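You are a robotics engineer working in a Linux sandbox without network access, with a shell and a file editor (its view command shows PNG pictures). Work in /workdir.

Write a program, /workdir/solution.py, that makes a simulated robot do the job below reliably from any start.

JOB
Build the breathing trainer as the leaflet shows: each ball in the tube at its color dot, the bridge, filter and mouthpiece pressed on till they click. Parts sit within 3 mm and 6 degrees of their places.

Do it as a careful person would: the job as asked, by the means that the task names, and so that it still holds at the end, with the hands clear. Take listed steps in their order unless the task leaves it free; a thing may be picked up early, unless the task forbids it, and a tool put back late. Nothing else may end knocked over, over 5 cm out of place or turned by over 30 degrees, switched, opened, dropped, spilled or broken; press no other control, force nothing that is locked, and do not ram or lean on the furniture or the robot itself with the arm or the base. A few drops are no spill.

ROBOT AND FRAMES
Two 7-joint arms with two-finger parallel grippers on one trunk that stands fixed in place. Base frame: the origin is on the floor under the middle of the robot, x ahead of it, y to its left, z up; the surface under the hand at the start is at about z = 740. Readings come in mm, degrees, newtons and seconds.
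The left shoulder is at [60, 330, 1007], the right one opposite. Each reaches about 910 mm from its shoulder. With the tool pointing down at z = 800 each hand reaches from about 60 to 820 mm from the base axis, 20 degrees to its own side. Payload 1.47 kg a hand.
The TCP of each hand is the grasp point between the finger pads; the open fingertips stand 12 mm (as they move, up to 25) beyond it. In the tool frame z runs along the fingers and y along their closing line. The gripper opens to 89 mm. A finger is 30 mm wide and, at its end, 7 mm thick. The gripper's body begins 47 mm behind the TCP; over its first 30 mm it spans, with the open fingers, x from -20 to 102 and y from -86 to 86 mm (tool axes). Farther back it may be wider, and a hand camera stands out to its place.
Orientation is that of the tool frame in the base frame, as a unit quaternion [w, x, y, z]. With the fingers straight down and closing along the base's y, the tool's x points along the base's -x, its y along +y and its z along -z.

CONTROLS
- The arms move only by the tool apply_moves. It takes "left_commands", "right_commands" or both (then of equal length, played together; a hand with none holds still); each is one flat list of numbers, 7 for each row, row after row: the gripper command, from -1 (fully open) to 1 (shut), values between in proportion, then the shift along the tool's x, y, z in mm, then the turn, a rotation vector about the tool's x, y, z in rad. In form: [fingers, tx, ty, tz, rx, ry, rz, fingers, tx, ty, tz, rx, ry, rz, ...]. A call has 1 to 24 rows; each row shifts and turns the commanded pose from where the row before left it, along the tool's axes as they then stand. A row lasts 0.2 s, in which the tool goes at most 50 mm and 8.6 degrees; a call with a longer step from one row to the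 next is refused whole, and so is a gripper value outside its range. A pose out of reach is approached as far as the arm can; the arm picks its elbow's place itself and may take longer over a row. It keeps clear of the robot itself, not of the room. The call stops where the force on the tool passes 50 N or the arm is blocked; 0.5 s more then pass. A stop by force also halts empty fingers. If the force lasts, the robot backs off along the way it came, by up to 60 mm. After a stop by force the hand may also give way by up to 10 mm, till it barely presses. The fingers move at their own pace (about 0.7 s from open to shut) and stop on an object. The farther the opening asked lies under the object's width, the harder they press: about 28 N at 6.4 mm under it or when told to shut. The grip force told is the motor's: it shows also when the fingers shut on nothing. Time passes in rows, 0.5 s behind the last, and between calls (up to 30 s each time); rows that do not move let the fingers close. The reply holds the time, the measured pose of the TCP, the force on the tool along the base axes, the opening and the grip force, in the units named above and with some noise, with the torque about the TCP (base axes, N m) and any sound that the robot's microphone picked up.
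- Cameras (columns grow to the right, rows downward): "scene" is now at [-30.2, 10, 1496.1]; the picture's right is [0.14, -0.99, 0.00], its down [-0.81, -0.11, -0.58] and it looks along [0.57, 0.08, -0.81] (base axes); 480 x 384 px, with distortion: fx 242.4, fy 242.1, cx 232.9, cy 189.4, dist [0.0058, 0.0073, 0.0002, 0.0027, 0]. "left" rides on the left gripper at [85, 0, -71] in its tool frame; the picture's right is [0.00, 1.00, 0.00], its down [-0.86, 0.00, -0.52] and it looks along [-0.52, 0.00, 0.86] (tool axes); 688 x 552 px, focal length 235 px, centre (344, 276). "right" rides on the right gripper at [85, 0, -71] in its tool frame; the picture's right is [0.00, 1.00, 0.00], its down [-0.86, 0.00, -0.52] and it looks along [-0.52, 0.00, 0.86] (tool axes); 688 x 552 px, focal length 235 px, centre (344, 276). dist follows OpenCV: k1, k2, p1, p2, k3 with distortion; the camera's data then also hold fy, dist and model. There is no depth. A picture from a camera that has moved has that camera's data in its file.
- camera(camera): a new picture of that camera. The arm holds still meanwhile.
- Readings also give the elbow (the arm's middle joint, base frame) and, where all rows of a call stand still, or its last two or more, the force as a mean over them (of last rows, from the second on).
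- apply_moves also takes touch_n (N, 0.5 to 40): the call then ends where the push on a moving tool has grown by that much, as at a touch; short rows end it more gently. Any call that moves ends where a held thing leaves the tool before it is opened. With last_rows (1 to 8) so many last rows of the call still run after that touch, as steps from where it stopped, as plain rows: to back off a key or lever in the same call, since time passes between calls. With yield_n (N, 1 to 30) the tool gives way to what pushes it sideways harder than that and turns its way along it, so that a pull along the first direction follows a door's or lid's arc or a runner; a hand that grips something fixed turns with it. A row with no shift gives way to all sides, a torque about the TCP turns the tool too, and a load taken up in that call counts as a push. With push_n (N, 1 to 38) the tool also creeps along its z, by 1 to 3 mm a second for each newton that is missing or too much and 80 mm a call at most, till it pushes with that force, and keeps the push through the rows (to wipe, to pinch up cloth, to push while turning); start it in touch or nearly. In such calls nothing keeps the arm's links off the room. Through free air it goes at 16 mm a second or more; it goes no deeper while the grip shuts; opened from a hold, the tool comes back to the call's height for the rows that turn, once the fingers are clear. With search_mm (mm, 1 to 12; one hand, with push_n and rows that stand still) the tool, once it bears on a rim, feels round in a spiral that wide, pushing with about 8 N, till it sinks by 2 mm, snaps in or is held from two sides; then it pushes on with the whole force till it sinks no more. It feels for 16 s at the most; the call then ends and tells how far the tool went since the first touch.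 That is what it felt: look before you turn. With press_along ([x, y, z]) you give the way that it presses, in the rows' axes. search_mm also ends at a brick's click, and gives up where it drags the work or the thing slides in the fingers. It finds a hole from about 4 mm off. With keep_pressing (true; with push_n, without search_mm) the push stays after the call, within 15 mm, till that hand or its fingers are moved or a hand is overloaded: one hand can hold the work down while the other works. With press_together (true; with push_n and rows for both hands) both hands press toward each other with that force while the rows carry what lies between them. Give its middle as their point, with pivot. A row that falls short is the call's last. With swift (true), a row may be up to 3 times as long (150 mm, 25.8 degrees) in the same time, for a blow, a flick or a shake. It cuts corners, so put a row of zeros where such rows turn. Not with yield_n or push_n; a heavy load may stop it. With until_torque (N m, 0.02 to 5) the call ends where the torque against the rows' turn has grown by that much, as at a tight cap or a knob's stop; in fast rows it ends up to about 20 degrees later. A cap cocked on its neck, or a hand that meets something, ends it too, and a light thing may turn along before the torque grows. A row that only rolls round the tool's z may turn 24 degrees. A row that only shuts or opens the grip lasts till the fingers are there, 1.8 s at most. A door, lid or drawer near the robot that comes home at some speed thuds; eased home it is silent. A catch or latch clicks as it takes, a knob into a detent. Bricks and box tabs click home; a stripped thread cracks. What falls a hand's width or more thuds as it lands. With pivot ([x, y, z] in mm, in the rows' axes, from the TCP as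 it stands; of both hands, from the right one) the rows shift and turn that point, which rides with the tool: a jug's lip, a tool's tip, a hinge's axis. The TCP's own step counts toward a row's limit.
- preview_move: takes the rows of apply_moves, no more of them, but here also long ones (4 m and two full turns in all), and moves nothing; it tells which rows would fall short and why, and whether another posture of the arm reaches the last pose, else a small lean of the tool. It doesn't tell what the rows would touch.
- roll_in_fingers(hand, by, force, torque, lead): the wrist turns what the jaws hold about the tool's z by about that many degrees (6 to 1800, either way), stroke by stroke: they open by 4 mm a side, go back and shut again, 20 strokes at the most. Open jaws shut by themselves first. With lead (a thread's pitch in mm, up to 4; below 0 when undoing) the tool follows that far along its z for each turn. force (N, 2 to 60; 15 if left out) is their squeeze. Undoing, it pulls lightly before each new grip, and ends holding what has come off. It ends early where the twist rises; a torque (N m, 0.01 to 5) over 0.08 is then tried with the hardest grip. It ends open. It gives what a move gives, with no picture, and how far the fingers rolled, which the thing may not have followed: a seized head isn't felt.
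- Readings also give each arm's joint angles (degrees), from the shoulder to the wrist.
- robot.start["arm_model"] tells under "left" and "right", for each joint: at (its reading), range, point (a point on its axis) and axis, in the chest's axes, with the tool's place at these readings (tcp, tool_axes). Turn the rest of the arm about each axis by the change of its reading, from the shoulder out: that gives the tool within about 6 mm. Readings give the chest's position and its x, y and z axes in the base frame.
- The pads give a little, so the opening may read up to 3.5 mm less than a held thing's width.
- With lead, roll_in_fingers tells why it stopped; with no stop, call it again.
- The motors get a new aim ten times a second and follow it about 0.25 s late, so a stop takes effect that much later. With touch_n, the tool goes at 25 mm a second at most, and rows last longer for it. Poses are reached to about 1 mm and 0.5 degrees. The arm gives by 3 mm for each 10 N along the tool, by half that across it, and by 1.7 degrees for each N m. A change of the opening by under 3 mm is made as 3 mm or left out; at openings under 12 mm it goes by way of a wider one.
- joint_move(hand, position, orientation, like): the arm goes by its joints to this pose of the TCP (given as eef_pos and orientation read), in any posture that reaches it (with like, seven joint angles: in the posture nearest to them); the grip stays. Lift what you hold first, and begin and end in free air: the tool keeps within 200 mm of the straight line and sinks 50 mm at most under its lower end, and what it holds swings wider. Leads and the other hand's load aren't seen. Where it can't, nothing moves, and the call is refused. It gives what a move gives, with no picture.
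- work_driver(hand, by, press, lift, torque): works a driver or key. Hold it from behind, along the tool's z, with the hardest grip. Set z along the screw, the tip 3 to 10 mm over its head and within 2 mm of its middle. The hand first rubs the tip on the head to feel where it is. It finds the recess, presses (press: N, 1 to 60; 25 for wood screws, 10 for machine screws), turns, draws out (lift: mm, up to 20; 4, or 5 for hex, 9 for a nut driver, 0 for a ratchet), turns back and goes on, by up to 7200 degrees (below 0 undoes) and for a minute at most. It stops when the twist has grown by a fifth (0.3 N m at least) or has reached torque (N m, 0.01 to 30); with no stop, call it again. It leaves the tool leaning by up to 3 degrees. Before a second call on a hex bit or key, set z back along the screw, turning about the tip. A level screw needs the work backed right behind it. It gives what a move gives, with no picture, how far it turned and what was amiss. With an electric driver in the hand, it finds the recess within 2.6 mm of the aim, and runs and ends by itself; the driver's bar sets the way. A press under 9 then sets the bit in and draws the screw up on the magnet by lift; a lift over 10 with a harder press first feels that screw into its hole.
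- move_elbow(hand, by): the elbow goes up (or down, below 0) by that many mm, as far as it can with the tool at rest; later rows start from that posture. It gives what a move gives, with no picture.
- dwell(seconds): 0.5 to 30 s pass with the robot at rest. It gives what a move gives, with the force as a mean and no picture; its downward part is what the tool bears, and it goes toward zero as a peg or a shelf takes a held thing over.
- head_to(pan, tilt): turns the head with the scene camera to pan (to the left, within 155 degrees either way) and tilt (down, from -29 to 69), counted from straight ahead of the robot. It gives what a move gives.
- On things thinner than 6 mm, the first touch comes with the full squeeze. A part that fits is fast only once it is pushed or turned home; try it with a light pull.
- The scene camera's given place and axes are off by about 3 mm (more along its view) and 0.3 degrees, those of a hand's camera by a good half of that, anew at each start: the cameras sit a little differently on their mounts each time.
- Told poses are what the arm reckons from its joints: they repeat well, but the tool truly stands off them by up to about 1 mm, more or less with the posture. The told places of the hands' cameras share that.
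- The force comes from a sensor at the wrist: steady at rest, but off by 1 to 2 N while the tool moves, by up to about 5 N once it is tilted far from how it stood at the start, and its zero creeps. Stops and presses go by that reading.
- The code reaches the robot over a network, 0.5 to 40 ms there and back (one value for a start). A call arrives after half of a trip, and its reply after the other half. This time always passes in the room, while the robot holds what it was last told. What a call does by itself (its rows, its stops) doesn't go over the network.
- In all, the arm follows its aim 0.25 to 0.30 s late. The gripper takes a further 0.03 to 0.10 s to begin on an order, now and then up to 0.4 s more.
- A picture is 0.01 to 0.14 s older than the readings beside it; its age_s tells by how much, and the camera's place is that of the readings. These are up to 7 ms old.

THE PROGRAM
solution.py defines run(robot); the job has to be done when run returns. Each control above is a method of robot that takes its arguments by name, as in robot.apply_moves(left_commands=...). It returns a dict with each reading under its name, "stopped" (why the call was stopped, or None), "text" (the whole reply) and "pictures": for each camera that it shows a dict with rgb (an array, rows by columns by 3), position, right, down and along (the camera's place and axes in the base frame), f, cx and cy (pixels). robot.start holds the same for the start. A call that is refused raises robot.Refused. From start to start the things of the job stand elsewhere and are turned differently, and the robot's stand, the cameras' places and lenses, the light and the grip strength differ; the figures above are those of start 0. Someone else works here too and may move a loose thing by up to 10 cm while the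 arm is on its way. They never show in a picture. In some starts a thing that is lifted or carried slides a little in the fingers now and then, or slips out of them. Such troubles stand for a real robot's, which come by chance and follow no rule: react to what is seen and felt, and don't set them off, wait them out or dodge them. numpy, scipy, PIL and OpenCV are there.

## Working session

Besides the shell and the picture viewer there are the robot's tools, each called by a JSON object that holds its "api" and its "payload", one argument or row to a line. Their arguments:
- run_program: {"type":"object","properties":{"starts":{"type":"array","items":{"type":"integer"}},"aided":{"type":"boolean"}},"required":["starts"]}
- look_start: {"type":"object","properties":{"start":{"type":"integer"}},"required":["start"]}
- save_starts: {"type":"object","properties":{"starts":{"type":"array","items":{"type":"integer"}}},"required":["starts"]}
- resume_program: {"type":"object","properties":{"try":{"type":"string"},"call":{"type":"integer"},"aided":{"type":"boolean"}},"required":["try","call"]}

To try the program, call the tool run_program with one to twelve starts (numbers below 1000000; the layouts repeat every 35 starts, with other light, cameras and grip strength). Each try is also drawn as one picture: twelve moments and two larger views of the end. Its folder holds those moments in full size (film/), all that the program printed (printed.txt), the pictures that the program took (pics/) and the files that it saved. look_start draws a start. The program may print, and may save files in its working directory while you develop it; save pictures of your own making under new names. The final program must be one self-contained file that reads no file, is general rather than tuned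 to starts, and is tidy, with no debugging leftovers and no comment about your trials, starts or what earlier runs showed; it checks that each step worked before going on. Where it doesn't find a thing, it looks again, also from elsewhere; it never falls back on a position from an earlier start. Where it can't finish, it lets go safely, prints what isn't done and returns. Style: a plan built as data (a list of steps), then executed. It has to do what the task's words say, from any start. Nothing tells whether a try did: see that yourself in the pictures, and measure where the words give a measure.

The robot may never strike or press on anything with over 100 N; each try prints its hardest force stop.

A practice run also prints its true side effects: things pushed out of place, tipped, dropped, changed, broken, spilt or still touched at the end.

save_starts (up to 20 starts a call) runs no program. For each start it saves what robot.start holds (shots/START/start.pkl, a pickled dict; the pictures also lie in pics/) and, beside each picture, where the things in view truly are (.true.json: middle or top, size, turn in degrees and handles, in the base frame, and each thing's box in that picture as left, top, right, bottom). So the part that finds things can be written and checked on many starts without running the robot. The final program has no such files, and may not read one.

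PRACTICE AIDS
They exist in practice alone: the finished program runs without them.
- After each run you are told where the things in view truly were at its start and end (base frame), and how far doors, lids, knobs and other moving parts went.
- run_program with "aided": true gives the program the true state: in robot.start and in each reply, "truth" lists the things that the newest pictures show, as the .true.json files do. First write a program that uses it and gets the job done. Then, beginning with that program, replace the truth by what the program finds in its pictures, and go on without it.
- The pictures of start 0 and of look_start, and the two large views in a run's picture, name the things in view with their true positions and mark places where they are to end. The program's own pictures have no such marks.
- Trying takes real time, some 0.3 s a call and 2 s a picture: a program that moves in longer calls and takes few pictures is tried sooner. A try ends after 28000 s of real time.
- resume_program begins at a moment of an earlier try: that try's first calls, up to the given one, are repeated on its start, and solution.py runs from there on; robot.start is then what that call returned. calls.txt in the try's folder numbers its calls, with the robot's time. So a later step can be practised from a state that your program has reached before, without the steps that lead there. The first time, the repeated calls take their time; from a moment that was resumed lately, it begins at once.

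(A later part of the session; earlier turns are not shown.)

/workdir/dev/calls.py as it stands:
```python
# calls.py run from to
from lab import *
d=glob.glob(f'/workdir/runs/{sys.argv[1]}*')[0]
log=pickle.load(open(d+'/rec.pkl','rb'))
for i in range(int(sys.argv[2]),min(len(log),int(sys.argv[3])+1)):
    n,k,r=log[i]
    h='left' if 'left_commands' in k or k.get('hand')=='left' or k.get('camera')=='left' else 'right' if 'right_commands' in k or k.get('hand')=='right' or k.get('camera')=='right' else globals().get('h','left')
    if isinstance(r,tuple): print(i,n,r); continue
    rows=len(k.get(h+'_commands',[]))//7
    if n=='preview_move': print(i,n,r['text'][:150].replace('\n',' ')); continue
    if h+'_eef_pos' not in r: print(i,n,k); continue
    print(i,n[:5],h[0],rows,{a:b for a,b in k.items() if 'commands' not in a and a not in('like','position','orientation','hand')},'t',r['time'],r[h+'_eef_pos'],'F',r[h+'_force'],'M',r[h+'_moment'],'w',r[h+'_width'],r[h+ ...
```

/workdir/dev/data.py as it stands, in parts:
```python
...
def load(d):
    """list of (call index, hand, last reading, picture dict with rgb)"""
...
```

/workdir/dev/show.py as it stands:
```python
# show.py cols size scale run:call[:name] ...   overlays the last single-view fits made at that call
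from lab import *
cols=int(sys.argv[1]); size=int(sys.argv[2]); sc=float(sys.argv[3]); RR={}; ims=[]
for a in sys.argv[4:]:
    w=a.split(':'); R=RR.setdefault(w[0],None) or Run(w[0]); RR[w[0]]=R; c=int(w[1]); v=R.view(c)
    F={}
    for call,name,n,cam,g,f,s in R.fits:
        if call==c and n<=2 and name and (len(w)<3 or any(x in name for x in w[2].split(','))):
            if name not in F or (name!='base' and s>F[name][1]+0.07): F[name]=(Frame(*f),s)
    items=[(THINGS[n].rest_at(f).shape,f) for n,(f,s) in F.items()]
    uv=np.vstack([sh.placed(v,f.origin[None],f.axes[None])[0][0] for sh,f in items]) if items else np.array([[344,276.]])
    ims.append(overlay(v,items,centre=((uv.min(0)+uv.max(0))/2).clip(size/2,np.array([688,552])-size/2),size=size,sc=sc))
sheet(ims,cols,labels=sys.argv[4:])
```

{"api": "run_program", "payload": {
  "starts": [215,216,217,218,237]
}}

```text
start 215: the program ran to its end; ended at 450 s after 361 calls; force stops 0; side effects: none; picture: runs/019_start215/film.png
truly, at the start (base frame, mm): air tube middle [480.0, 218.0, 801.0], turned 146.0 degrees; float ball middle [342.0, -111.0, 760.0], turned 162.0 degrees; air tube middle [420.0, 290.0, 801.0], turned -90.0 degrees; float ball middle [328.0, 241.0, 760.0], turned 21.0 degrees; air tube middle [375.0, 220.0, 801.0], turned -90.0 degrees; float ball middle [335.0, -53.0, 760.0], turned -99.0 degrees; top bridge middle [275.0, 64.0, 759.0], turned 123.0 degrees; air filter middle [401.0, -61.0, 768.0], turned -100.0 degrees; hose mouthpiece middle [533.0, -193.0, 759.0], turned -106.0 degrees; trainer base middle [408.0, 70.0, 809.0], turned -90.0 degrees; trainer kit board middle [390.0, 70.0, 750.0], turned -90.0 degrees; day cup middle [530.0, -303.0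, 755.0], turned -90.0 degrees; day cup middle [460.0, -324.0, 755.0], turned -90.0 degrees; timer battery middle [610.0, -317.0, 769.0], turned -90.0 degrees; breathing trainer leaflet middle [769.0, 68.0, 873.0], turned -82.0 degrees; battery block middle [610.0, -340.0, 749.0], turned -90.0 degrees
truly, at the end (base frame, mm): air tube middle [429.0, 53.0, 817.0], turned 161.0 degrees; float ball middle [430.0, 88.0, 776.0], turned 147.0 degrees; air tube middle [429.0, 19.0, 817.0], turned -90.0 degrees; float ball middle [428.0, 54.0, 776.0], turned -84.0 degrees; air tube middle [430.0, 87.0, 818.0], turned -61.0 degrees; float ball middle [429.0, 19.0, 776.0], turned 21.0 degrees; top bridge middle [429.0, 70.0, 873.0], turned 90.0 degrees; air filter middle [385.0, 122.0, 785.0], turned -84.0 degrees; hose mouthpiece middle [385.0, 123.0, 833.0], turned -90.0 degrees; day cup middle [460.0, -397.0, 755.0], turned -90.0 degrees; day cup middle [460.0, -324.0, 755.0], turned -90.0 degrees; day cup middle [460.0, -470.0, 755.0], turned -90.0 degrees; day cup middle [530.0, -375.0, 755.0], turned -90.0 degrees; day cup middle [530.0, -303.0, 755.0], turned -90.0 degrees; day cup middle [530.0, -447.0, 755.0], turned -90.0 degrees; timer battery middle [610.0, -363.0, 769.0], turned -90.0 degrees
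standing parts up: the mouthpiece does not show in the fingers

start 216: the program ran to its end; ended at 520 s after 414 calls; force stops 0; side effects: none; picture: runs/019_start216/film.png
truly, at the start (base frame, mm): air tube middle [518.0, 192.0, 801.0], turned 93.0 degrees; float ball middle [241.0, -141.0, 751.0], turned -10.0 degrees; air tube middle [420.0, 240.0, 801.0], turned -90.0 degrees; float ball middle [348.0, 223.0, 760.0], turned -176.0 degrees; air tube middle [375.0, 170.0, 801.0], turned -90.0 degrees; float ball middle [350.0, -120.0, 760.0], turned -94.0 degrees; top bridge middle [283.0, 103.0, 759.0], turned 52.0 degrees; air filter middle [405.0, -120.0, 768.0], turned -90.0 degrees; hose mouthpiece middle [466.0, -234.0, 761.0], turned 164.0 degrees; trainer base middle [408.0, 20.0, 809.0], turned -90.0 degrees; trainer kit board middle [390.0, 20.0, 750.0], turned -90.0 degrees; breathing trainer leaflet middle [734.0, 149.0, 873.0], turned -75.0 degrees
truly, at the end (base frame, mm): air tube middle [429.0, 3.0, 817.0], turned 106.0 degrees; air tube middle [429.0, -31.0, 817.0], turned -91.0 degrees; air tube middle [429.0, 36.0, 817.0], turned -61.0 degrees; top bridge middle [429.0, 20.0, 873.0], turned 90.0 degrees; air filter middle [385.0, 71.0, 785.0], turned 106.0 degrees; hose mouthpiece middle [385.0, 72.0, 834.0], turned -91.0 degrees; day cup middle [460.0, -374.0, 755.0], turned -90.0 degrees; day cup middle [460.0, -447.0, 755.0], turned -90.0 degrees; day cup middle [530.0, -353.0, 755.0], turned -90.0 degrees; day cup middle [530.0, -425.0, 755.0], turned -90.0 degrees; day cup middle [460.0, -520.0, 755.0], turned -90.0 degrees; day cup middle [530.0, -497.0, 755.0], turned -90.0 degrees; timer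 battery middle [610.0, -367.0, 769.0], turned -90.0 degrees; timer battery middle [610.0, -413.0, 769.0], turned -90.0 degrees; battery block middle [610.0, -390.0, 749.0], turned -90.0 degrees; day cup middle [603.0, -500.0, 755.0], turned -90.0 degrees
green ball in its tube: something is in the way: stopped in row 9 (right hand): the force on the tool changed by as much as was asked; the commanded pose now lies on the row's line, as far along as the tool got
green ball in its tube: something is in the way: stopped in row 9 (right hand): the force on the tool changed by as much as was asked; the commanded pose now lies on the row's line, as far along as the tool got

start 217: the program ran to its end; ended at 466 s after 364 calls; force stops 0; side effects: none; picture: runs/019_start217/film.png
truly, at the start (base frame, mm): air tube middle [485.0, 222.0, 801.0], turned -7.0 degrees; float ball middle [261.0, -113.0, 760.0], turned 110.0 degrees; air tube middle [389.0, 282.0, 801.0], turned -94.0 degrees; float ball middle [314.0, 303.0, 760.0], turned -113.0 degrees; air tube middle [348.0, 223.0, 801.0], turned -171.0 degrees; float ball middle [242.0, -61.0, 751.0], turned -175.0 degrees; top bridge middle [281.0, 38.0, 759.0], turned 38.0 degrees; air filter middle [405.0, -70.0, 768.0], turned -90.0 degrees; hose mouthpiece middle [509.0, -147.0, 762.0], turned 114.0 degrees; trainer base middle [408.0, 70.0, 809.0], turned -90.0 degrees; trainer kit board middle [390.0, 70.0, 750.0], turned -90.0 degrees; day cup middle [530.0, -303.0, 755.0], turned -90.0 degrees; day cup middle [460.0, -324.0, 755.0], turned -90.0 degrees; breathing trainer leaflet middle [753.0, 35.0, 873.0], turned -81.0 degrees; timer battery middle [610.0, -317.0, 769.0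], turned -90.0 degrees; battery block middle [610.0, -340.0, 749.0], turned -90.0 degrees
truly, at the end (base frame, mm): air tube middle [428.0, 55.0, 817.0], turned -9.0 degrees; float ball middle [429.0, 89.0, 776.0], turned 153.0 degrees; air tube middle [428.0, 21.0, 817.0], turned -95.0 degrees; float ball middle [428.0, 55.0, 776.0], turned 142.0 degrees; air tube middle [428.0, 89.0, 817.0], turned -141.0 degrees; float ball middle [428.0, 21.0, 776.0], turned -175.0 degrees; top bridge middle [429.0, 72.0, 873.0], turned 90.0 degrees; air filter middle [385.0, 123.0, 785.0], turned 104.0 degrees; hose mouthpiece middle [385.0, 124.0, 834.0], turned -96.0 degrees; day cup middle [460.0, -324.0, 755.0], turned -90.0 degrees; day cup middle [460.0, -397.0, 755.0], turned -90.0 degrees; day cup middle [460.0, -470.0, 755.0], turned -90.0 degrees; day cup middle [530.0, -375.0, 755.0], turned -90.0 degrees; day cup middle [530.0, -303.0, 755.0], turned -90.0 degrees; day cup middle [530.0, -447.0, 755.0], turned -90.0 degrees; timer battery middle [610.0, -363.0, 769.0], turned -90.0 degrees

start 218: the program ran to its end; ended at 471 s after 369 calls; force stops 1, the hardest at 103 N; side effects: none; picture: runs/019_start218/film.png
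truly, at the start (base frame, mm): air tube middle [490.0, 47.0, 801.0], turned 27.0 degrees; float ball middle [391.0, -323.0, 760.0], turned 51.0 degrees; air tube middle [442.0, 127.0, 801.0], turned 102.0 degrees; float ball middle [368.0, 143.0, 760.0], turned -27.0 degrees; air tube middle [415.0, 47.0, 801.0], turned 78.0 degrees; float ball middle [399.0, -187.0, 760.0], turned 180.0 degrees; top bridge middle [355.0, -60.0, 759.0], turned -90.0 degrees; air filter middle [466.0, -196.0, 768.0], turned -3.0 degrees; hose mouthpiece middle [583.0, -234.0, 760.0], turned 61.0 degrees; trainer base middle [458.0, -80.0, 809.0], turned -90.0 degrees; trainer kit board middle [440.0, -80.0, 750.0], turned -90.0 degrees; day cup middle [510.0, -474.0, 755.0], turned -90.0 degrees; day cup middle [580.0, -453.0, 755.0], turned -90.0 degrees; breathing trainer leaflet middle [790.0, -42.0, 873.0], turned -79.0 degrees; timer battery middle [660.0, -467.0, 769.0], turned -90.0 degrees
truly, at the end (base frame, mm): air tube middle [478.0, -61.0, 817.0], turned 56.0 degrees; float ball middle [479.0, -61.0, 776.0], turned -176.0 degrees; air tube middle [477.0, -129.0, 818.0], turned 119.0 degrees; float ball middle [479.0, -95.0, 776.0], turned -123.0 degrees; air tube middle [478.0, -95.0, 817.0], turned 110.0 degrees; float ball middle [478.0, -129.0, 776.0], turned -91.0 degrees; top bridge middle [477.0, -78.0, 873.0], turned -89.0 degrees; air filter middle [433.0, -27.0, 785.0], turned -123.0 degrees; hose mouthpiece middle [433.0, -27.0, 833.0], turned 88.0 degrees; day cup middle [510.0, -474.0, 755.0], turned -90.0 degrees; day cup middle [510.0, -547.0, 755.0], turned -90.0 degrees; day cup middle [580.0, -453.0, 755.0], turned -90.0 degrees; day cup middle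 [580.0, -525.0, 755.0], turned -90.0 degrees; trainer base middle [457.0, -78.0, 809.0], turned -90.0 degrees; trainer kit board middle [440.0, -80.0, 750.0], turned -90.0 degrees; day cup middle [510.0, -620.0, 755.0], turned -90.0 degrees
bridge on the tubes: the bridge is not where it was

start 237: the program ran to its end; ended at 509 s after 405 calls; force stops 0; side effects: none; picture: runs/019_start237/film.png
truly, at the start (base frame, mm): air tube middle [629.0, 69.0, 754.0], turned 90.0 degrees; float ball middle [329.0, -203.0, 760.0], turned 145.0 degrees; air tube middle [449.0, 176.0, 801.0], turned -30.0 degrees; float ball middle [406.0, 189.0, 760.0], turned 98.0 degrees; air tube middle [425.0, 120.0, 801.0], turned -90.0 degrees; float ball middle [292.0, -70.0, 751.0], turned -165.0 degrees; top bridge middle [355.0, -10.0, 759.0], turned -90.0 degrees; air filter middle [455.0, -170.0, 768.0], turned -90.0 degrees; hose mouthpiece middle [505.0, -196.0, 762.0], turned 115.0 degrees; trainer base middle [458.0, -30.0, 809.0], turned -90.0 degrees; trainer kit board middle [440.0, -30.0, 750.0], turned -90.0 degrees
truly, at the end (base frame, mm): air tube middle [479.0, -51.0, 817.0], turned 179.0 degrees; float ball middle [479.0, -16.0, 776.0], turned -155.0 degrees; air tube middle [478.0, -84.0, 818.0], turned -16.0 degrees; float ball middle [478.0, -50.0, 776.0], turned 55.0 degrees; air tube middle [479.0, -16.0, 817.0], turned -76.0 degrees; float ball middle [478.0, -85.0, 776.0], turned -164.0 degrees; top bridge middle [479.0, -33.0, 873.0], turned -90.0 degrees; air filter middle [436.0, 19.0, 785.0], turned -77.0 degrees; hose mouthpiece middle [436.0, 20.0, 833.0], turned -92.0 degrees; day cup middle [510.0, -424.0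, 755.0], turned -90.0 degrees; day cup middle [510.0, -497.0, 755.0], turned -90.0 degrees; day cup middle [580.0, -403.0, 755.0], turned -90.0 degrees; day cup middle [580.0, -475.0, 755.0], turned -90.0 degrees; day cup middle [510.0, -570.0, 755.0], turned -90.0 degrees; day cup middle [580.0, -547.0, 755.0], turned -90.0 degrees; timer battery middle [660.0, -417.0, 769.0], turned -90.0 degrees
filter on the port: the filter is not where it was
```

```bash
cd /workdir; dev/py - <<'E'
from lab import *
log=pickle.load(open('/workdir/runs/019_start218/rec.pkl','rb'))
for i,(n,k,r) in enumerate(log):
    if not isinstance(r,tuple) and r.get('stopped') and 'changed by as much' not in r['stopped']: print(i,r['stopped'])
E
grep -vE "travel|found" runs/019_start218/dbg.txt | cut -c1-200 | awk '/grasp bridge/{p=1} p'
```

```text
320 stopped in row 2 (right hand): the force on the tool passed its limit at 103 N (the readings are from after the stop); the commanded pose is now the measured one
[220] grasp bridge left cost 0.91 [355.92 -59.88 778.54] 89.69 0 48 [ 0.    0.   14.54] refused 0
[226] hover bridge [343.79 -62.94 759.5 ] -9.65 0.0 shift 12.51 score 0.16
[226] SETBACK the bridge is not where it was
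[247] base [459.23 -80.44 749.  ] -0.12 0.74
[247] survey [('filter', [467.0, -197.0, 768.0], 0), ('mouthpiece', [515.0, -247.0, 792.0], 0), ('bridge', [335.0, -147.0, 760.0], 0)]
[248] grasp bridge right cost 29.32 [ 334.52 -146.65  778.54] -89.84 0 48 [ 0.    0.   14.54] refused 0
[252] hover bridge [ 334.52 -148.16  759.5 ] 0.36 0.0 shift 1.51 score 0.77
[253] grasp bridge right cost 27.24 [ 334.52 -148.16  778.54] -89.64 0 48 [ 0.    0.   14.54] refused 0
[257] closed 32.0 [ 0.78  0.46 -0.04] [0.1 0.  0.1]
[258] stance [np.float64(26.063432397690462), np.float64(25.39265980562096)]
[262] in hand bridge foot off [ 1.73  0.12 -0.01] turn [-0.02 -0.33  0.  ] score 0.73 0.69 w 32.0
[262] base [458.87 -79.75 749.  ] -0.28 0.7
[266] thread [0. 0. 0.] short 1.65 off [-0.16 -1.  ] F [-0.4 -0.6  0.5] 
[267] push 6.05 [-1.  -2.9  3.5] 
[268] push 5.95 [-2.2 -2.7  7.6] 
[269] push 5.85 [-3.4 -4.  13. ] 
[270] push 5.75 [-3.7 -3.1 16.2] 
[271] push 5.55 [-3.8 -2.8 18.4] 
[272] push 4.75 [-5.  -3.7 22.3] heard: snap
[274] eased [-0.4 -2.4  1.2]
[280] seated bridge on the tubes [-0.47  0.33  0.  ] 0.06 0.56
[281] grasp filter right cost 17.53 [ 468.69 -199.76  802.65] -240.0 10 38 [ 0.    0.   20.46] refused 0
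[285] hover filter [ 466.74 -195.23  768.5 ] 0.0 0.0 shift 1.46 score 0.58
[286] grasp filter right cost 15.87 [ 468.52 -198.3   802.65] -240.0 10 38 [ 0.    0.   20.46] refused 0
[290] closed 20.8 [0.08 0.   0.45] [ 0.5  0.2 -0.1]
[291] stance [np.float64(1.5587484510499843), np.float64(6.226468861967409), np.float64(7.391237867739255)]
[296] in hand filter foot off [-0.56  0.06  0.02] turn [-0.   -0.09  0.  ] score 0.13 0.14 w 20.8
[296] base [458.95 -78.15 749.  ] -0.74 0.71
[300] in hand filter foot off [-3.45 -0.19 -4.52] turn [-0.23  6.43 -0.  ] score 0.14 0.24 w 20.8
[300] base [459.47 -78.54 749.  ] -0.8 0.69
[304] thread [0. 0. 0.] short 10.14 off [ 0.69 -0.21] F [ 0.  -0.4  0.7] 
[305] push 1.39 [-0.5 -0.8  2.7] 
[306] push 1.29 [-0.2 -2.1  6.3] 
[307] push 1.19 [ 0.1 -2.4  7.6] 
[308] push 0.79 [ 0.5 -1.5  8.1] 
[309] push 0.39 [ 0.8 -2.7 10.4] 
[311] thread [1.5 0.  0. ] short 7.84 off [1.59 0.19] F [ 0.1 -0.4 -0.4] 
[312] push 12.44 [-1.  -0.5  2.9] 
[313] push 12.54 [-2.2 -2.3  7.9] 
[314] push 12.44 [-1.9 -2.2 11.4] 
[315] push 12.34 [-3.2 -4.2 17.2] 
[316] push 12.24 [-2.9 -4.  20.4] 
[317] push 12.14 [-4.2 -4.8 25.7] 
[318] push 12.04 [-3.8 -4.7 28.9] 
[319] push 11.44 [-4.8 -4.6 32.6] 
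[322] eased [-0.8  0.4  0.8]
[328] seated filter on the port [-1.7   0.23  0.  ] 0.0 0.55
[329] grasp mouthpiece right cost 0.88 [ 514.63 -247.11  834.  ] -53.8 0 33 [ 0.  0. 13.] refused 0
[333] hover mouthpiece [ 514.78 -246.18  791.5 ] 28.53 0.0 shift 0.94 score 0.46
[334] grasp mouthpiece right cost 0.29 [ 514.78 -246.18  834.  ] -61.47 0 33 [ 0.  0. 13.] refused 0
[338] closed 16.8 [ 0.02 -0.02  0.3 ] [ 0.3 -0.3  0.2]
[339] stance [np.float64(6.471498632086287), np.float64(5.971498632086287)]
[343] in hand mouthpiece foot off [0.1  0.12 0.1 ] turn [0.09 0.07 1.25] score 0.56 0.57 w 16.8
[343] host [-2.78  0.03  0.  ] 0.68
[347] in hand mouthpiece foot off [-0.38  0.41  0.09] turn [0.26 0.15 1.17] score 0.53 0.54 w 16.8
[347] host [0.43 0.04 0.  ] 0.67
[351] thread [0. 0. 0.] short 8.69 off [-0.1   0.05] F [ 0.1 -0.4 -0.8] 
[352] push 13.79 [-1.1 -1.1  3.5] 
[353] push 13.29 [-1.8 -0.9  6.2] 
[354] push 10.79 [-1.  -1.1  6. ] 
[355] push 10.39 [-2.3 -1.9 10.2] 
[356] push 9.89 [-2.8 -1.5 13.1] 
[357] push 9.39 [-2.7 -2.  16.3] 
[358] push 8.79 [-2.9 -2.3 18.9] 
[359] push 4.79 [-1.1 -0.7 15.5] heard: snap
[361] eased [0.3 0.5 0. ]
[367] seated mouthpiece on the filter [-0.13  1.08  0.  ] -0.41 0.53
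[369] wall 629.79 cpu 42.09
```

```bash
cd /workdir && dev/py dev/calls.py 019_start218 295 324 | cut -c1-230; dev/py dev/show.py 3 130 3.5 019_start218:296:filter 019_start218:300:filter 018_start169:398:filter
```

```text
295 dwell l 0 {'seconds': 0.5} t 382.7 [349.5, 360.1, 1050.5] F [-0.2, -0.3, 0.1] M [0.04, -0.04, -0.01] w 88.3 0.0  
296 camera {'camera': 'right'}
297 apply r 1 {} t 383.9 [427.5, -27.7, 938.4] F [0.1, 0.0, -0.1] M [0.0, 0.04, 0.0] w 20.8 27.4  
298 apply r 13 {'touch_n': 5} t 387.1 [428.2, -27.1, 876.6] F [0.0, 0.1, 0.0] M [-0.02, 0.03, 0.0] w 20.8 28.1  
299 dwell r 0 {'seconds': 0.5} t 388.1 [428.3, -27.2, 876.5] F [0.3, 0.1, 0.3] M [-0.02, 0.07, 0.0] w 20.8 27.1  
300 camera {'camera': 'right'}
301 apply r 1 {} t 389.3 [429.7, -27.3, 880.2] F [0.3, 0.3, -0.1] M [-0.05, 0.06, -0.02] w 20.8 27.9  
302 apply r 9 {'touch_n': 5} t 391.7 [430.6, -27.1, 838.3] F [0.1, 0.5, 0.2] M [-0.08, 0.04, -0.02] w 20.8 27.6  
303 dwell r 0 {'seconds': 0.5} t 392.7 [430.5, -27.0, 838.4] F [0.0, 0.4, 0.1] M [-0.07, 0.03, -0.01] w 20.8 27.7  
304 apply r 10 {'touch_n': 3.5} t 394.2 [430.9, -27.2, 833.0] F [0.0, 0.0, 0.8] M [-0.02, 0.04, 0.01] w 20.8 27.8 stopped in row 5 (right hand): the force on the tool changed by as much as was asked; the commanded pose now lies on
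305 apply r 3 {} t 395.4 [431.0, -27.2, 833.0] F [-0.5, -0.4, 2.8] M [-0.08, 0.06, 0.0] w 20.8 28.1  
306 apply r 3 {} t 396.5 [430.9, -27.1, 832.9] F [-0.2, -1.7, 6.4] M [-0.12, 0.08, 0.01] w 20.8 27.9  
307 apply r 3 {} t 397.7 [431.2, -27.1, 832.8] F [0.1, -2.0, 7.7] M [-0.16, 0.08, 0.01] w 20.8 27.6  
308 apply r 3 {} t 398.9 [431.7, -27.4, 832.4] F [0.5, -1.1, 8.2] M [-0.12, 0.04, -0.01] w 20.8 27.4  
309 apply r 3 {} t 400.0 [432.9, -27.1, 832.0] F [0.8, -2.3, 10.5] M [-0.09, 0.05, 0.02] w 20.8 27.9  
310 apply r 4 {} t 401.4 [431.3, -26.5, 838.6] F [0.6, -0.1, -0.1] M [0.01, 0.09, 0.01] w 20.8 27.9  
311 apply r 10 {'touch_n': 3.5} t 403.1 [431.8, -26.8, 830.7] F [0.1, 0.0, -0.3] M [-0.02, 0.02, 0.0] w 20.8 27.9 stopped in row 6 (right hand): the force on the tool changed by as much as was asked; the commanded pose now lies on
312 apply r 3 {} t 404.3 [431.8, -26.5, 830.3] F [-1.0, -0.1, 3.0] M [-0.02, 0.1, 0.01] w 20.8 28.2  
313 apply r 3 {} t 405.5 [431.7, -26.1, 830.4] F [-2.2, -1.9, 8.0] M [-0.15, 0.26, 0.01] w 20.8 28.1  
314 apply r 3 {} t 406.7 [431.6, -26.1, 830.3] F [-1.9, -1.8, 11.5] M [-0.18, 0.23, 0.0] w 20.8 27.6  
315 apply r 3 {} t 407.8 [431.9, -26.0, 830.2] F [-3.2, -3.8, 17.3] M [-0.26, 0.35, 0.02] w 20.8 28.5  
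316 apply r 3 {} t 409.0 [431.9, -26.1, 830.1] F [-2.9, -3.6, 20.5] M [-0.26, 0.36, 0.01] w 20.8 27.3  
317 apply r 3 {} t 410.2 [432.0, -26.1, 830.0] F [-4.2, -4.4, 25.8] M [-0.27, 0.45, 0.02] w 20.8 27.8  
318 apply r 3 {} t 411.4 [431.9, -26.1, 829.9] F [-3.8, -4.3, 29.0] M [-0.28, 0.44, 0.02] w 20.8 27.6  
319 apply r 3 {} t 412.5 [432.0, -26.2, 829.3] F [-4.8, -4.2, 32.7] M [-0.27, 0.48, 0.02] w 20.8 28.7  
320 apply r 3 {} t 413.4 [427.0, -27.6, 818.4] F [-0.5, 0.1, 1.1] M [-0.08, 0.24, 0.06] w 20.8 27.7 stopped in row 2 (right hand): the force on the tool passed its limit at 103 N (the readings are from after the stop); the command
321 dwell r 0 {'seconds': 0.5} t 414.4 [427.3, -27.7, 818.4] F [-1.2, 0.2, 1.0] M [-0.09, 0.2, 0.03] w 20.8 28.0  
322 apply r 2 {} t 415.4 [427.4, -27.7, 818.4] F [-0.8, 0.4, 0.8] M [-0.11, 0.22, 0.01] w 20.8 27.5  
323 apply r 1 {} t 416.4 [427.8, -28.2, 817.5] F [0.0, 0.2, 0.0] M [-0.09, 0.02, -0.02] w 31.2 0.4  
324 apply r 3 {} t 417.6 [427.6, -28.0, 847.9] F [0.3, 0.3, -0.1] M [-0.04, 0.07, -0.02] w 31.2 0.0  
```

View /tmp/m.png

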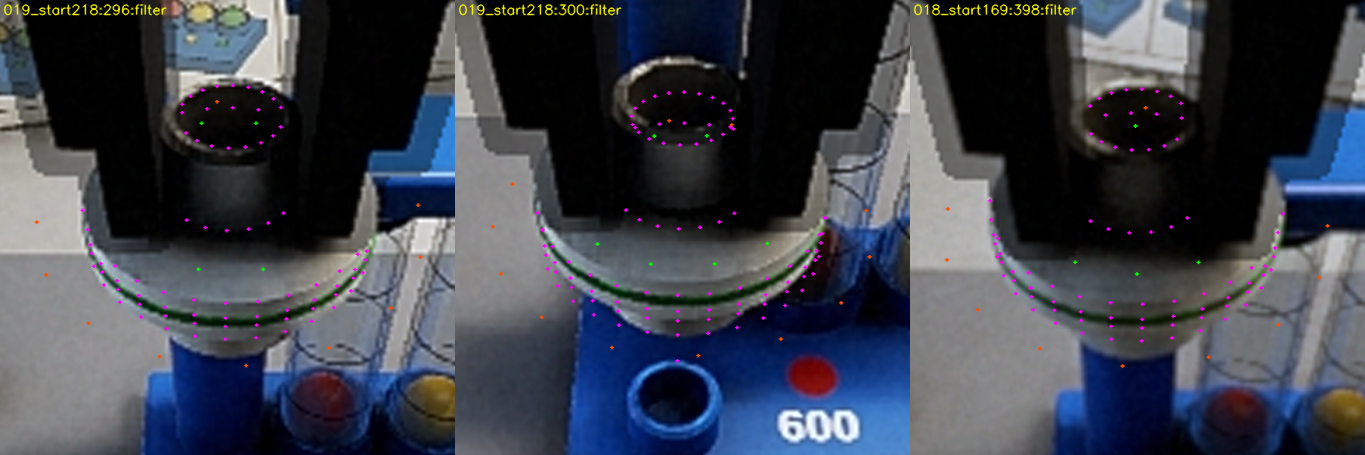

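```bash
cd /workdir && for d in runs/01[4689]*; do awk -v d=$(basename $d) '/in hand/{name=$4} /thread/{t=$0; sub(/.*short /,"",t); sub(/ off.*/,"",t); printf "\n%s %s thread %s:", d, name, t} /push/{f=$0; sub(/.*\[/,"",f); gsub(/\]/,"",f); n=split(f,a," "); printf " %.1f/%.0f%s", $3, a[3], (n>3?"*":"")}' $d/dbg.txt; done | grep -v " tube " | sort -k2,2 -s | cut -c5-190; echo; grep -h "in hand" runs/01[4689]*/dbg.txt | awk '{n=NF; if ($(n-2)>$(n-3)+0.07) print}' | cut -c1-150
```

```text
start105 bridge thread 4.9:
start105 bridge thread 2.0:
start108 bridge thread 8.92:
start108 bridge thread 4.72:
start108 bridge thread 6.32:
start108 bridge thread 8.62:
start108 bridge thread 7.72:
start108 bridge thread 8.72:
start108 bridge thread 5.82:
start108 bridge thread 1.72:
start106 bridge thread 2.27: 6.8/4 6.8/9 6.7/14 6.4/17 5.6/22*
start109 bridge thread 5.74: 1.3/2 0.2/3 -0.4/4 5.7/5 5.5/8 5.1/14 4.4/18*
start129 bridge thread 4.68: 0.4/2 -0.9/3 5.8/5 5.6/9 5.4/12 5.3/14 5.3/19 5.0/22 4.8/25 4.5/28 3.8/31*
start107 bridge thread 4.83: 0.8/2 0.4/4 -2.4/2 5.7/5 5.6/9 5.5/12 5.4/17 5.2/19 4.3/22*
start164 bridge thread 1.9: 6.5/5 6.1/7 5.7/11 5.5/15 5.4/18 5.2/22 4.9/24 4.0/27*
start169 bridge thread 7.33: 3.3/3 3.2/5 3.2/6 3.2/8 3.2/10
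start169 bridge thread 0.93: 5.6/4 5.5/7 5.5/10 5.4/13 5.3/15 5.3/17 5.2/22 5.1/24 5.0/27 4.1/29*
start215 bridge thread 2.13: 6.7/4 6.0/7 5.8/11 5.4/15 4.6/18*
start216 bridge thread 3.76: 0.0/3 -2.0/2 6.5/6 5.3/8 4.8/13 4.8/17 4.6/20 4.1/23 3.3/28*
start217 bridge thread 1.39: 6.3/4 5.3/7 5.2/9 5.0/14 3.9/16*
start218 bridge thread 1.65: 6.0/4 6.0/8 5.8/13 5.8/16 5.5/18 4.8/22*
start237 bridge thread 5.57: 1.4/3 -0.1/3 6.5/3 6.0/8 5.7/11 5.5/14 5.3/17 5.0/20 4.5/24*
start105 filter thread 11.78:
start105 filter thread 11.58:
start105 filter thread 12.88:
start105 filter thread 11.98:
start105 filter thread 13.88:
start105 filter thread 11.68:
start105 filter thread 2.18:
start108 filter thread 1.26:
start106 filter thread 1.67: 6.5/5 6.3/8 6.4/12 6.1/16 5.2/17*
start109 filter thread 1.7: 6.5/4 6.5/8 6.4/11 6.3/16 6.1/18 5.1/20*
start129 filter thread 1.82: 6.7/4 6.6/10 6.5/13 6.4/19 6.4/22 6.2/26 5.1/28*
start107 filter thread 13.01: 3.9/1 1.5/-0 -0.2/-0 11.2/0 8.3/0 7.1/2 7.0/7 7.0/13 6.9/17 6.8/22 5.8/24*
start164 filter thread 10.74: 1.1/0 -1.0/-0 10.8/0 8.3/0 6.5/3 6.4/7 6.2/13 6.1/17 6.0/21 4.6/24*
start169 filter thread 11.05: 1.1/0 0.2/0 -1.8/0 10.1/0 7.0/0 6.8/3 6.7/6 6.5/10 6.5/12 6.5/15 6.2/18 6.0/21 6.0/24 5.8/26 4.7/28*
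start215 filter thread 11.47: 1.7/0 -0.3/0 11.7/-0 8.9/-0 6.7/1 6.8/6 6.7/9 6.6/14 6.6/18 6.5/21 6.3/26 5.1/28*
start216 filter thread 10.94: 1.8/3 1.8/7 1.8/8 -3.8/-0 7.3/0 5.9/3 5.8/7 5.6/13 5.6/18 4.4/20*
start217 filter thread 12.11: 3.1/2 3.0/5 3.0/9 3.0/10
start217 filter thread 13.51: 4.8/3 4.8/6 4.6/7 4.6/11
start217 filter thread 12.41: 3.8/3 3.8/6 3.7/8 3.7/12
start217 filter thread 12.91: 4.3/3 3.5/5 3.4/8 3.4/10
start217 filter thread 2.11: 6.9/4 6.8/8 6.7/12 6.6/18 6.6/21 6.5/25 6.4/27 6.2/30 4.5/33*
start218 filter thread 10.14: 1.4/3 1.3/6 1.2/8 0.8/8 0.4/10
start218 filter thread 7.84: 12.4/3 12.5/8 12.4/11 12.3/17 12.2/20 12.1/26 12.0/29 11.4/33
start237 filter thread 12.94: 3.9/3 3.5/5 2.0/6 -1.8/-0 10.0/-0 7.0/1 6.8/3 6.4/10 6.3/14 6.1/16 5.1/21*
start105 mouthpiece thread 9.39:
start105 mouthpiece thread 10.99:
start105 mouthpiece thread 12.99:
start105 mouthpiece thread 11.49:
start105 mouthpiece thread 11.79:
start105 mouthpiece thread 10.79:
start105 mouthpiece thread 10.99:
start105 mouthpiece thread 13.49:
start105 mouthpiece thread 13.19:
start105 mouthpiece thread 13.09:
start105 mouthpiece thread 13.19:
start105 mouthpiece thread 13.39:
start105 mouthpiece thread 11.19:
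start105 mouthpiece thread 11.29:
start105 mouthpiece thread 12.29:
start105 mouthpiece thread 13.39:
start105 mouthpiece thread 15.79:
start105 mouthpiece thread 10.93:
start105 mouthpiece thread 13.03:
start105 mouthpiece thread 14.13:
start105 mouthpiece thread 12.53:
start105 mouthpiece thread 12.03:
start105 mouthpiece thread 10.63:
start105 mouthpiece thread 10.43:
start105 mouthpiece thread 14.03:
start105 mouthpiece thread 14.33:
start105 mouthpiece thread 14.73:
start105 mouthpiece thread 15.03:
start105 mouthpiece thread 15.03:
start105 mouthpiece thread 13.43:
start105 mouthpiece thread 14.93:
start105 mouthpiece thread 10.63:
start105 mouthpiece thread 10.83:
start105 mouthpiece thread 14.03:
start105 mouthpiece thread 13.24:
start105 mouthpiece thread 13.64:
start105 mouthpiece thread 13.44:
start105 mouthpiece thread 15.74:
start105 mouthpiece thread 13.74:
start105 mouthpiece thread 11.94:
start105 mouthpiece thread 11.64:
start105 mouthpiece thread 13.44:
start105 mouthpiece thread 15.34:
start105 mouthpiece thread 16.04:
start105 mouthpiece thread 15.74:
start105 mouthpiece thread 16.24:
start105 mouthpiece thread 16.34:
start105 mouthpiece thread 16.64:
start105 mouthpiece thread 13.94:
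start105 mouthpiece thread 11.64:
start105 mouthpiece thread 12.94:
start105 mouthpiece thread 11.16:
start105 mouthpiece thread 11.56:
start105 mouthpiece thread 13.36:
start105 mouthpiece thread 11.76:
start105 mouthpiece thread 11.76:
start105 mouthpiece thread 9.36:
start105 mouthpiece thread 11.16:
start105 mouthpiece thread 13.66:
start105 mouthpiece thread 13.36:
start105 mouthpiece thread 13.36:
start105 mouthpiece thread 13.46:
start105 mouthpiece thread 13.46:
start105 mouthpiece thread 12.06:
start105 mouthpiece thread 11.86:
start105 mouthpiece thread 11.46:
start105 mouthpiece thread 11.16:
start105 mouthpiece thread 13.46:
start105 mouthpiece thread 8.97:
start105 mouthpiece thread 11.47:
start105 mouthpiece thread 11.07:
start105 mouthpiece thread 12.37:
start105 mouthpiece thread 11.77:
start105 mouthpiece thread 9.07:
start105 mouthpiece thread 10.57:
start105 mouthpiece thread 12.87:
start105 mouthpiece thread 12.97:
start105 mouthpiece thread 13.17:
start105 mouthpiece thread 12.17:
start105 mouthpiece thread 12.97:
start105 mouthpiece thread 12.17:
start105 mouthpiece thread 11.87:
start105 mouthpiece thread 12.07:
start105 mouthpiece thread 11.07:
start105 mouthpiece thread 13.07:
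start105 mouthpiece thread 8.98:
start105 mouthpiece thread 8.68:
start105 mouthpiece thread 10.58:
start105 mouthpiece thread 13.38:
start105 mouthpiece thread 12.78:
start105 mouthpiece thread 13.48:
start105 mouthpiece thread 8.68:
start105 mouthpiece thread 10.48:
start105 mouthpiece thread 11.68:
start105 mouthpiece thread 14.48:
start105 mouthpiece thread 14.78:
start105 mouthpiece thread 15.08:
start105 mouthpiece thread 15.28:
start105 mouthpiece thread 15.28:
start105 mouthpiece thread 13.88:
start105 mouthpiece thread 12.58:
start105 mouthpiece thread 11.38:
start108 mouthpiece thread 8.82:
start108 mouthpiece thread 9.22:
start108 mouthpiece thread 11.52:
start108 mouthpiece thread 12.52:
start108 mouthpiece thread 11.72:
start108 mouthpiece thread 11.02:
start108 mouthpiece thread 11.12:
start108 mouthpiece thread 11.42:
start108 mouthpiece thread 13.02:
start108 mouthpiece thread 12.92:
start108 mouthpiece thread 13.02:
start108 mouthpiece thread 12.92:
start108 mouthpiece thread 13.12:
start108 mouthpiece thread 11.92:
start108 mouthpiece thread 11.22:
start108 mouthpiece thread 11.52:
start108 mouthpiece thread 11.72:
start108 mouthpiece thread 11.23:
start108 mouthpiece thread 15.53:
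start108 mouthpiece thread 15.23:
start108 mouthpiece thread 13.43:
start108 mouthpiece thread 12.83:
start108 mouthpiece thread 12.93:
start108 mouthpiece thread 13.13:
start108 mouthpiece thread 14.43:
start108 mouthpiece thread 15.23:
start108 mouthpiece thread 15.33:
start108 mouthpiece thread 15.23:
start108 mouthpiece thread 15.23:
start108 mouthpiece thread 15.23:
start108 mouthpiece thread 14.63:
start108 mouthpiece thread 14.03:
start108 mouthpiece thread 11.33:
start108 mouthpiece thread 13.73:
start108 mouthpiece thread 8.75:
start108 mouthpiece thread 8.65:
start108 mouthpiece thread 11.75:
start108 mouthpiece thread 11.85:
start108 mouthpiece thread 13.85:
start108 mouthpiece thread 13.95:
start108 mouthpiece thread 13.25:
start108 mouthpiece thread 15.15:
start108 mouthpiece thread 15.15:
start108 mouthpiece thread 15.35:
start108 mouthpiece thread 15.05:
start108 mouthpiece thread 15.25:
start108 mouthpiece thread 14.65:
start108 mouthpiece thread 14.15:
start108 mouthpiece thread 13.75:
start108 mouthpiece thread 15.15:
start108 mouthpiece thread 15.25:
start108 mouthpiece thread 9.69:
start108 mouthpiece thread 10.19:
start108 mouthpiece thread 12.29:
start108 mouthpiece thread 12.29:
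start108 mouthpiece thread 11.99:
start108 mouthpiece thread 11.59:
start108 mouthpiece thread 8.99:
start108 mouthpiece thread 11.19:
start108 mouthpiece thread 12.89:
start108 mouthpiece thread 12.99:
start108 mouthpiece thread 12.79:
start108 mouthpiece thread 12.99:
start108 mouthpiece thread 13.19:
start108 mouthpiece thread 12.89:
start108 mouthpiece thread 10.99:
start108 mouthpiece thread 8.99:
start108 mouthpiece thread 10.99:
start108 mouthpiece thread 9.6:
start108 mouthpiece thread 9.6:
start108 mouthpiece thread 11.7:
start108 mouthpiece thread 13.4:
start108 mouthpiece thread 12.9:
start108 mouthpiece thread 11.4:
start108 mouthpiece thread 10.0:
start108 mouthpiece thread 13.0:
start108 mouthpiece thread 13.8:
start108 mouthpiece thread 13.6:
start108 mouthpiece thread 13.7:
start108 mouthpiece thread 13.9:
start108 mouthpiece thread 13.8:
start108 mouthpiece thread 12.2:
start108 mouthpiece thread 12.3:
start108 mouthpiece thread 10.0:
start108 mouthpiece thread 9.4:
start108 mouthpiece thread 9.38:
start108 mouthpiece thread 11.98:
start108 mouthpiece thread 9.78:
start108 mouthpiece thread 9.58:
start108 mouthpiece thread 11.28:
start108 mouthpiece thread 12.28:
start108 mouthpiece thread 12.18:
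start108 mouthpiece thread 13.28:
start108 mouthpiece thread 9.98:
start108 mouthpiece thread 10.78:
start108 mouthpiece thread 11.78:
start108 mouthpiece thread 13.38:
start108 mouthpiece thread 13.38:
start108 mouthpiece thread 11.78:
start108 mouthpiece thread 11.98:
start108 mouthpiece thread 11.68:
start108 mouthpiece thread 11.98:
start106 mouthpiece thread 9.1: 2.5/1 1.6/3 1.1/4 0.3/6 -0.1/7 8.9/7 8.9/11 8.4/13 7.8/16 7.4/18 6.9/21 2.6/18*
start109 mouthpiece thread 7.58: 1.3/3 1.3/4 0.8/6 -0.8/5 10.0/8 9.3/11 8.8/14 8.2/16 4.0/14*
start129 mouthpiece thread 8.36: 2.1/3 2.1/4 1.6/6 0.9/8 0.6/10
start129 mouthpiece thread 9.76: 3.1/2 2.3/4 2.1/5 1.8/8 1.1/8 0.8/10
start129 mouthpiece thread 8.36: 2.1/2 1.9/5 1.5/7 1.1/8 0.6/10
start129 mouthpiece thread 12.26: 4.3/1 4.2/4 4.2/6 4.2/7 4.0/10
start129 mouthpiece thread 10.46: 3.4/1 3.3/4 1.8/4 1.6/6 1.3/7 0.7/10
start129 mouthpiece thread 10.86: 4.6/3 4.1/5 4.0/7 3.6/9 3.6/10
start129 mouthpiece thread 12.36: 5.8/2 4.7/5 3.8/5 2.0/5 1.6/7 1.2/8 0.9/9
start129 mouthpiece thread 12.26: 5.9/3 5.9/6 5.9/9 5.9/11
start129 mouthpiece thread 12.26: 6.0/3 6.0/6 6.0/8 6.0/11
start129 mouthpiece thread 10.26: 3.5/2 2.1/3 1.6/5 1.2/7 0.6/9 0.3/11
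start129 mouthpiece thread 10.66: 4.4/3 4.4/6 3.9/6 3.7/9
start129 mouthpiece thread 11.46: 5.0/2 5.0/6 5.0/7 4.8/10
start129 mouthpiece thread 12.06: 5.9/3 5.8/6 5.8/8 5.8/10
start129 mouthpiece thread 12.56: 6.3/3 6.2/6 6.2/8 6.2/11
start129 mouthpiece thread 12.26: 6.0/3 6.0/6 6.0/8 6.0/11
start129 mouthpiece thread 9.28: 3.0/3 3.0/5 2.2/7 1.9/9 1.7/10
start129 mouthpiece thread 11.78: 5.3/2 5.1/4 2.6/4 2.4/7 2.1/8 1.7/10
start129 mouthpiece thread 9.18: 2.8/3 2.4/5 2.3/7 1.5/9
start129 mouthpiece thread 11.78: 5.2/2 5.2/5 5.1/8 2.0/4 1.8/9 1.5/9
start129 mouthpiece thread 12.28: 6.1/3 6.0/6 5.9/9 5.9/11
start129 mouthpiece thread 13.08: 6.8/3 6.8/6 6.7/9 6.7/11
start129 mouthpiece thread 13.18: 6.8/3 6.8/7 6.8/8 6.7/12
start129 mouthpiece thread 13.28: 7.0/3 7.0/6 6.9/9 6.9/12
start129 mouthpiece thread 11.58: 5.4/3 3.1/2 2.7/4 2.3/6 1.8/8 1.5/9
start129 mouthpiece thread 9.08: 2.9/3 2.8/5 2.0/8 1.5/10
start129 mouthpiece thread 12.48: 6.1/3 6.1/6 6.1/8 6.1/11
start129 mouthpiece thread 12.58: 6.2/3 6.2/7 6.2/9 6.2/11
start129 mouthpiece thread 12.48: 6.2/3 6.2/6 6.2/9 6.2/11
start129 mouthpiece thread 12.58: 6.3/3 6.3/7 6.3/8 6.3/12
start129 mouthpiece thread 12.78: 6.5/3 6.5/7 6.5/9 6.5/12
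start129 mouthpiece thread 10.63: 4.0/2 3.8/4 3.3/5 2.8/8 2.4/9 1.8/12
start129 mouthpiece thread 11.93: 5.5/3 5.3/6 5.1/8 2.5/6 2.3/8 1.7/11
start129 mouthpiece thread 9.53: 3.3/3 2.9/6 2.9/7 2.1/9 1.8/11
start129 mouthpiece thread 12.43: 5.7/2 5.7/5 5.7/6 5.5/9
start129 mouthpiece thread 11.63: 5.3/3 5.3/5 5.4/8 5.3/10
start129 mouthpiece thread 13.33: 6.9/3 6.9/7 6.9/8 7.0/12
start129 mouthpiece thread 12.63: 6.4/3 6.3/6 6.3/8 4.9/9 4.8/11
start129 mouthpiece thread 13.63: 7.3/3 7.3/6 7.3/9 7.3/12
start129 mouthpiece thread 9.53: 3.3/2 2.8/5 2.8/6 2.1/9 1.6/10
start129 mouthpiece thread 9.53: 3.3/2 2.9/6 2.2/8 1.8/10
start129 mouthpiece thread 12.43: 6.2/4 6.2/6 6.0/8 2.5/5 2.4/7 2.1/8 1.6/10
start129 mouthpiece thread 12.93: 6.6/3 6.6/6 6.6/8 6.6/11
start129 mouthpiece thread 13.43: 7.1/2 7.1/7 7.1/9
start129 mouthpiece thread 14.03: 7.7/2 7.4/6 7.2/8 7.1/10
start129 mouthpiece thread 13.73: 7.4/2 7.3/6 7.3/8 7.3/11
start129 mouthpiece thread 10.67: 3.9/2 3.4/3 3.2/6 2.7/8 2.2/9
start129 mouthpiece thread 10.97: 4.8/3 4.8/6 4.7/8 4.6/11
start129 mouthpiece thread 9.37: 3.3/2 3.1/5 2.5/7 2.2/9 1.8/10
start129 mouthpiece thread 12.97: 6.5/2 6.4/6 6.3/8 2.7/5 2.6/7 1.7/9
start129 mouthpiece thread 12.27: 6.1/3 6.0/6 6.0/8 6.0/11
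start129 mouthpiece thread 12.47: 6.3/3 6.3/6 6.2/8 6.2/11
start129 mouthpiece thread 13.37: 7.1/4 7.1/5 7.0/8 7.0/11
start129 mouthpiece thread 13.47: 7.2/2 7.2/6 7.2/8 7.2/12
start129 mouthpiece thread 10.67: 4.3/1 3.3/3 3.0/5 2.3/7 1.9/10
start129 mouthpiece thread 9.37: 3.1/2 2.7/6 2.4/8 1.6/8 1.6/10
start129 mouthpiece thread 12.77: 5.1/0 5.1/2 5.0/6 4.9/7 1.8/5 1.8/7 1.4/9
start129 mouthpiece thread 12.97: 6.7/3 6.6/6 6.7/8 6.6/11
start129 mouthpiece thread 13.17: 6.8/3 6.8/7 6.8/7 6.8/11
start129 mouthpiece thread 13.97: 7.6/2 7.4/6 7.3/8 7.3/10
start129 mouthpiece thread 14.07: 7.6/2 7.5/6 7.5/7 7.5/11
start129 mouthpiece thread 8.46: 2.2/3 1.8/6 1.6/7 1.2/8 0.8/11
start129 mouthpiece thread 10.36: 4.2/3 2.4/4 2.4/5 1.6/8 1.5/8 0.9/11
start129 mouthpiece thread 8.66: 2.4/3 2.4/5 2.0/7 1.2/8 0.8/10
start129 mouthpiece thread 10.36: 3.9/2 3.9/6 3.8/8 4.0/10
start129 mouthpiece thread 11.46: 5.3/2 5.3/6 4.6/7 4.5/10
start129 mouthpiece thread 11.66: 5.4/3 5.4/7 5.3/8 5.3/12
start129 mouthpiece thread 12.66: 6.4/2 6.4/6 6.4/8 6.4/12
start129 mouthpiece thread 12.86: 6.6/3 6.6/7 6.6/8 6.5/11
start129 mouthpiece thread 12.76: 6.4/3 6.4/7 6.4/9 6.4/12
start129 mouthpiece thread 8.46: 2.3/2 1.8/6 1.1/8 0.7/9
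start129 mouthpiece thread 8.36: 2.1/2 1.7/6 1.1/8 0.8/9 0.4/11
start129 mouthpiece thread 12.26: 5.9/3 5.9/7 5.9/8 5.9/12
start129 mouthpiece thread 12.16: 5.9/3 5.9/7 5.9/8 5.8/12
start129 mouthpiece thread 13.06: 6.3/2 6.2/4 6.1/9 6.1/9
start129 mouthpiece thread 12.76: 6.5/2 6.5/6 6.5/8 6.4/11
start107 mouthpiece thread 10.1: 1.1/2 0.2/3 -0.2/5 12.9/8 10.4/8 10.2/12 9.8/16 9.3/19 8.9/22 8.2/25 3.8/20*
start164 mouthpiece thread 8.11: 14.0/4 12.6/7 10.6/7 10.1/11 9.4/14 8.7/17 4.8/14*
start169 mouthpiece thread 7.93: 12.9/3 12.5/5 11.8/8 9.0/8 9.0/10 8.6/13 8.3/16 7.9/18 7.6/20 7.2/22 3.0/20*
start215 mouthpiece thread 9.35: 0.6/2 0.6/4 -0.1/7 12.8/10 10.9/9 10.8/14 10.1/17 9.6/20 9.2/23 8.7/26 4.5/22*
start216 mouthpiece thread 9.07: 0.3/3 -0.2/6 12.7/9 12.2/11 9.9/12 9.6/16 8.9/20 8.7/23 8.2/26 4.5/23*
start217 mouthpiece thread 13.98: 5.2/3 5.2/6 3.2/4 2.8/7 2.2/8 0.0/7 -0.1/9 13.4/13 13.1/16 12.7/18 12.4/21 11.9/23 7.8/21*
start218 mouthpiece thread 8.69: 13.8/4 13.3/6 10.8/6 10.4/10 9.9/13 9.4/16 8.8/19 4.8/16*
start237 mouthpiece thread 9.22: 0.6/2 0.2/6 -0.5/8 12.3/11 10.1/9 9.9/15 9.6/18 8.9/21 8.4/24 8.1/27 3.8/24*

[258] in hand filter foot off [-0.99 -0.04  1.37] turn [0.03 0.23 0.  ] score 0.39 0.47 w 45.1
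[248] in hand tube foot off [-0.16  0.17  2.39] turn [ 0.09 -0.33  0.  ] score 0.34 0.42 w 27.8
[296] in hand tube foot off [-0.26  0.42  2.02] turn [ 0.24 -0.14 -0.  ] score 0.34 0.42 w 27.8
[64] in hand mouthpiece foot off [  0.77  -0.55 -10.98] turn [-0.65 -0.59  0.96] score 0.51 0.61 w 23.6
[41] in hand mouthpiece foot off [ 3.75  0.54 -4.88] turn [ 0.36 -7.42  0.69] score 0.01 0.14 w 26.8
[46] in hand mouthpiece foot off [  4.49   0.46 -12.07] turn [ 0.36 -7.34  1.41] score 0.01 0.14 w 26.8
[50] in hand mouthpiece foot off [ 3.49  0.48 -6.12] turn [ 0.09 -7.27  0.89] score 0.01 0.13 w 26.8
[300] in hand filter foot off [-3.45 -0.19 -4.52] turn [-0.23  6.43 -0.  ] score 0.14 0.24 w 20.8
```

```bash
cd /workdir && grep -vE "travel|found|push" runs/019_start215/dbg.txt | cut -c1-220 | sed -n 6,34p; dev/py dev/show.py 4 200 2 019_start215:31:mouth 019_start215:41:mouth 019_start215:46:mouth 019_start215:50:mouth
```

```text
[23] survey [('red ball', [342.0, -110.0, 760.0], 0), ('yellow ball', [328.0, 242.0, 760.0], 0), ('green ball', [334.0, -53.0, 760.0], 0), ('bridge', [275.0, 65.0, 760.0], 0), ('filter', [401.0, -61.0, 768.0], 0), ('mout
[24] grasp mouthpiece right cost 22.78 [ 532.61 -192.95  777.1 ] -55.26 35 40 [ 5.41  0.   18.2 ] refused 0
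[31] hover mouthpiece [ 538.88 -203.63  756.65] -232.33 78.29 shift 2.48 score 0.44
[32] grasp mouthpiece right cost 0.52 [ 538.57 -203.09  773.54] -59.51 35 40 [ 5.41  0.   18.2 ] refused 0
[36] closed 26.8 [ 0.73 -0.01 -0.24] [0.2 0.1 0.3]
[38] spot True [ 389.07 -134.21  791.5 ] -60.0 -43.29 5.12
[41] in hand mouthpiece foot off [ 3.75  0.54 -4.88] turn [ 0.36 -7.42  0.69] score 0.01 0.14 w 26.8
[41] SETBACK the mouthpiece does not show in the fingers
[43] spot True [ 389.07 -134.21  791.5 ] -60.0 -43.29 4.41
[46] in hand mouthpiece foot off [  4.49   0.46 -12.07] turn [ 0.36 -7.34  1.41] score 0.01 0.14 w 26.8
[47] spot True [ 389.07 -134.21  791.5 ] -60.0 -43.29 4.24
[50] in hand mouthpiece foot off [ 3.49  0.48 -6.12] turn [ 0.09 -7.27  0.89] score 0.01 0.13 w 26.8
[73] base [408.07  70.65 749.  ] -0.01 0.79
[73] survey [('red ball', [342.0, -110.0, 760.0], 0), ('yellow ball', [328.0, 242.0, 760.0], 0), ('green ball', [335.0, -53.0, 760.0], 0), ('bridge', [275.0, 64.0, 760.0], 0), ('filter', [401.0, -61.0, 768.0], 0), ('tube
[74] grasp tube left cost 0.4 [374.63 220.71 852.76] 60.0 0 44 [ 0.    0.   11.76] refused 0
[78] hover tube [374.52 220.37 801.5 ] 0.0 0.0 shift 0.35 score 0.42
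[79] grasp tube left cost 0.12 [374.52 220.37 852.76] 60.0 0 44 [ 0.    0.   11.76] refused 0
[83] closed 28.1 [0.08 0.23 0.54] [ 0.1 -0.3  0.1]
[84] stance [np.float64(4.434423224702541), np.float64(5.844494365820047)]
[88] in hand tube foot off [ 0.18  0.44 -0.03] turn [ 0.15 -0.31 -0.  ] score 0.36 0.37 w 28.1
[88] base [408.41  71.61 749.  ] -0.02 0.78
[92] in hand tube foot off [-0.02  0.04 -0.05] turn [0.01 0.05 0.  ] score 0.31 0.31 w 28.1
[92] base [408.6   70.88 749.  ] -0.34 0.78
[96] thread [0. 0. 0.] short 0.95 off [ 0.01 -0.56] F [ 0.2 -0.1  0.2] 
[98] eased [ 0.  -0.1  0.4]
[104] seated tube at the red dot [-0.07 -0.51  0.  ] 0.0 0.28
[105] grasp tube left cost 0.16 [479.94 218.72 852.76] 75.0 0 44 [ 0.    0.   11.76] refused 0
[109] hover tube [479.47 218.45 801.5 ] 0.0 0.0 shift 0.55 score 0.41
[110] grasp tube left cost 0.0 [479.47 218.45 852.76] 75.0 0 44 [ 0.    0.   11.76] refused 0
```

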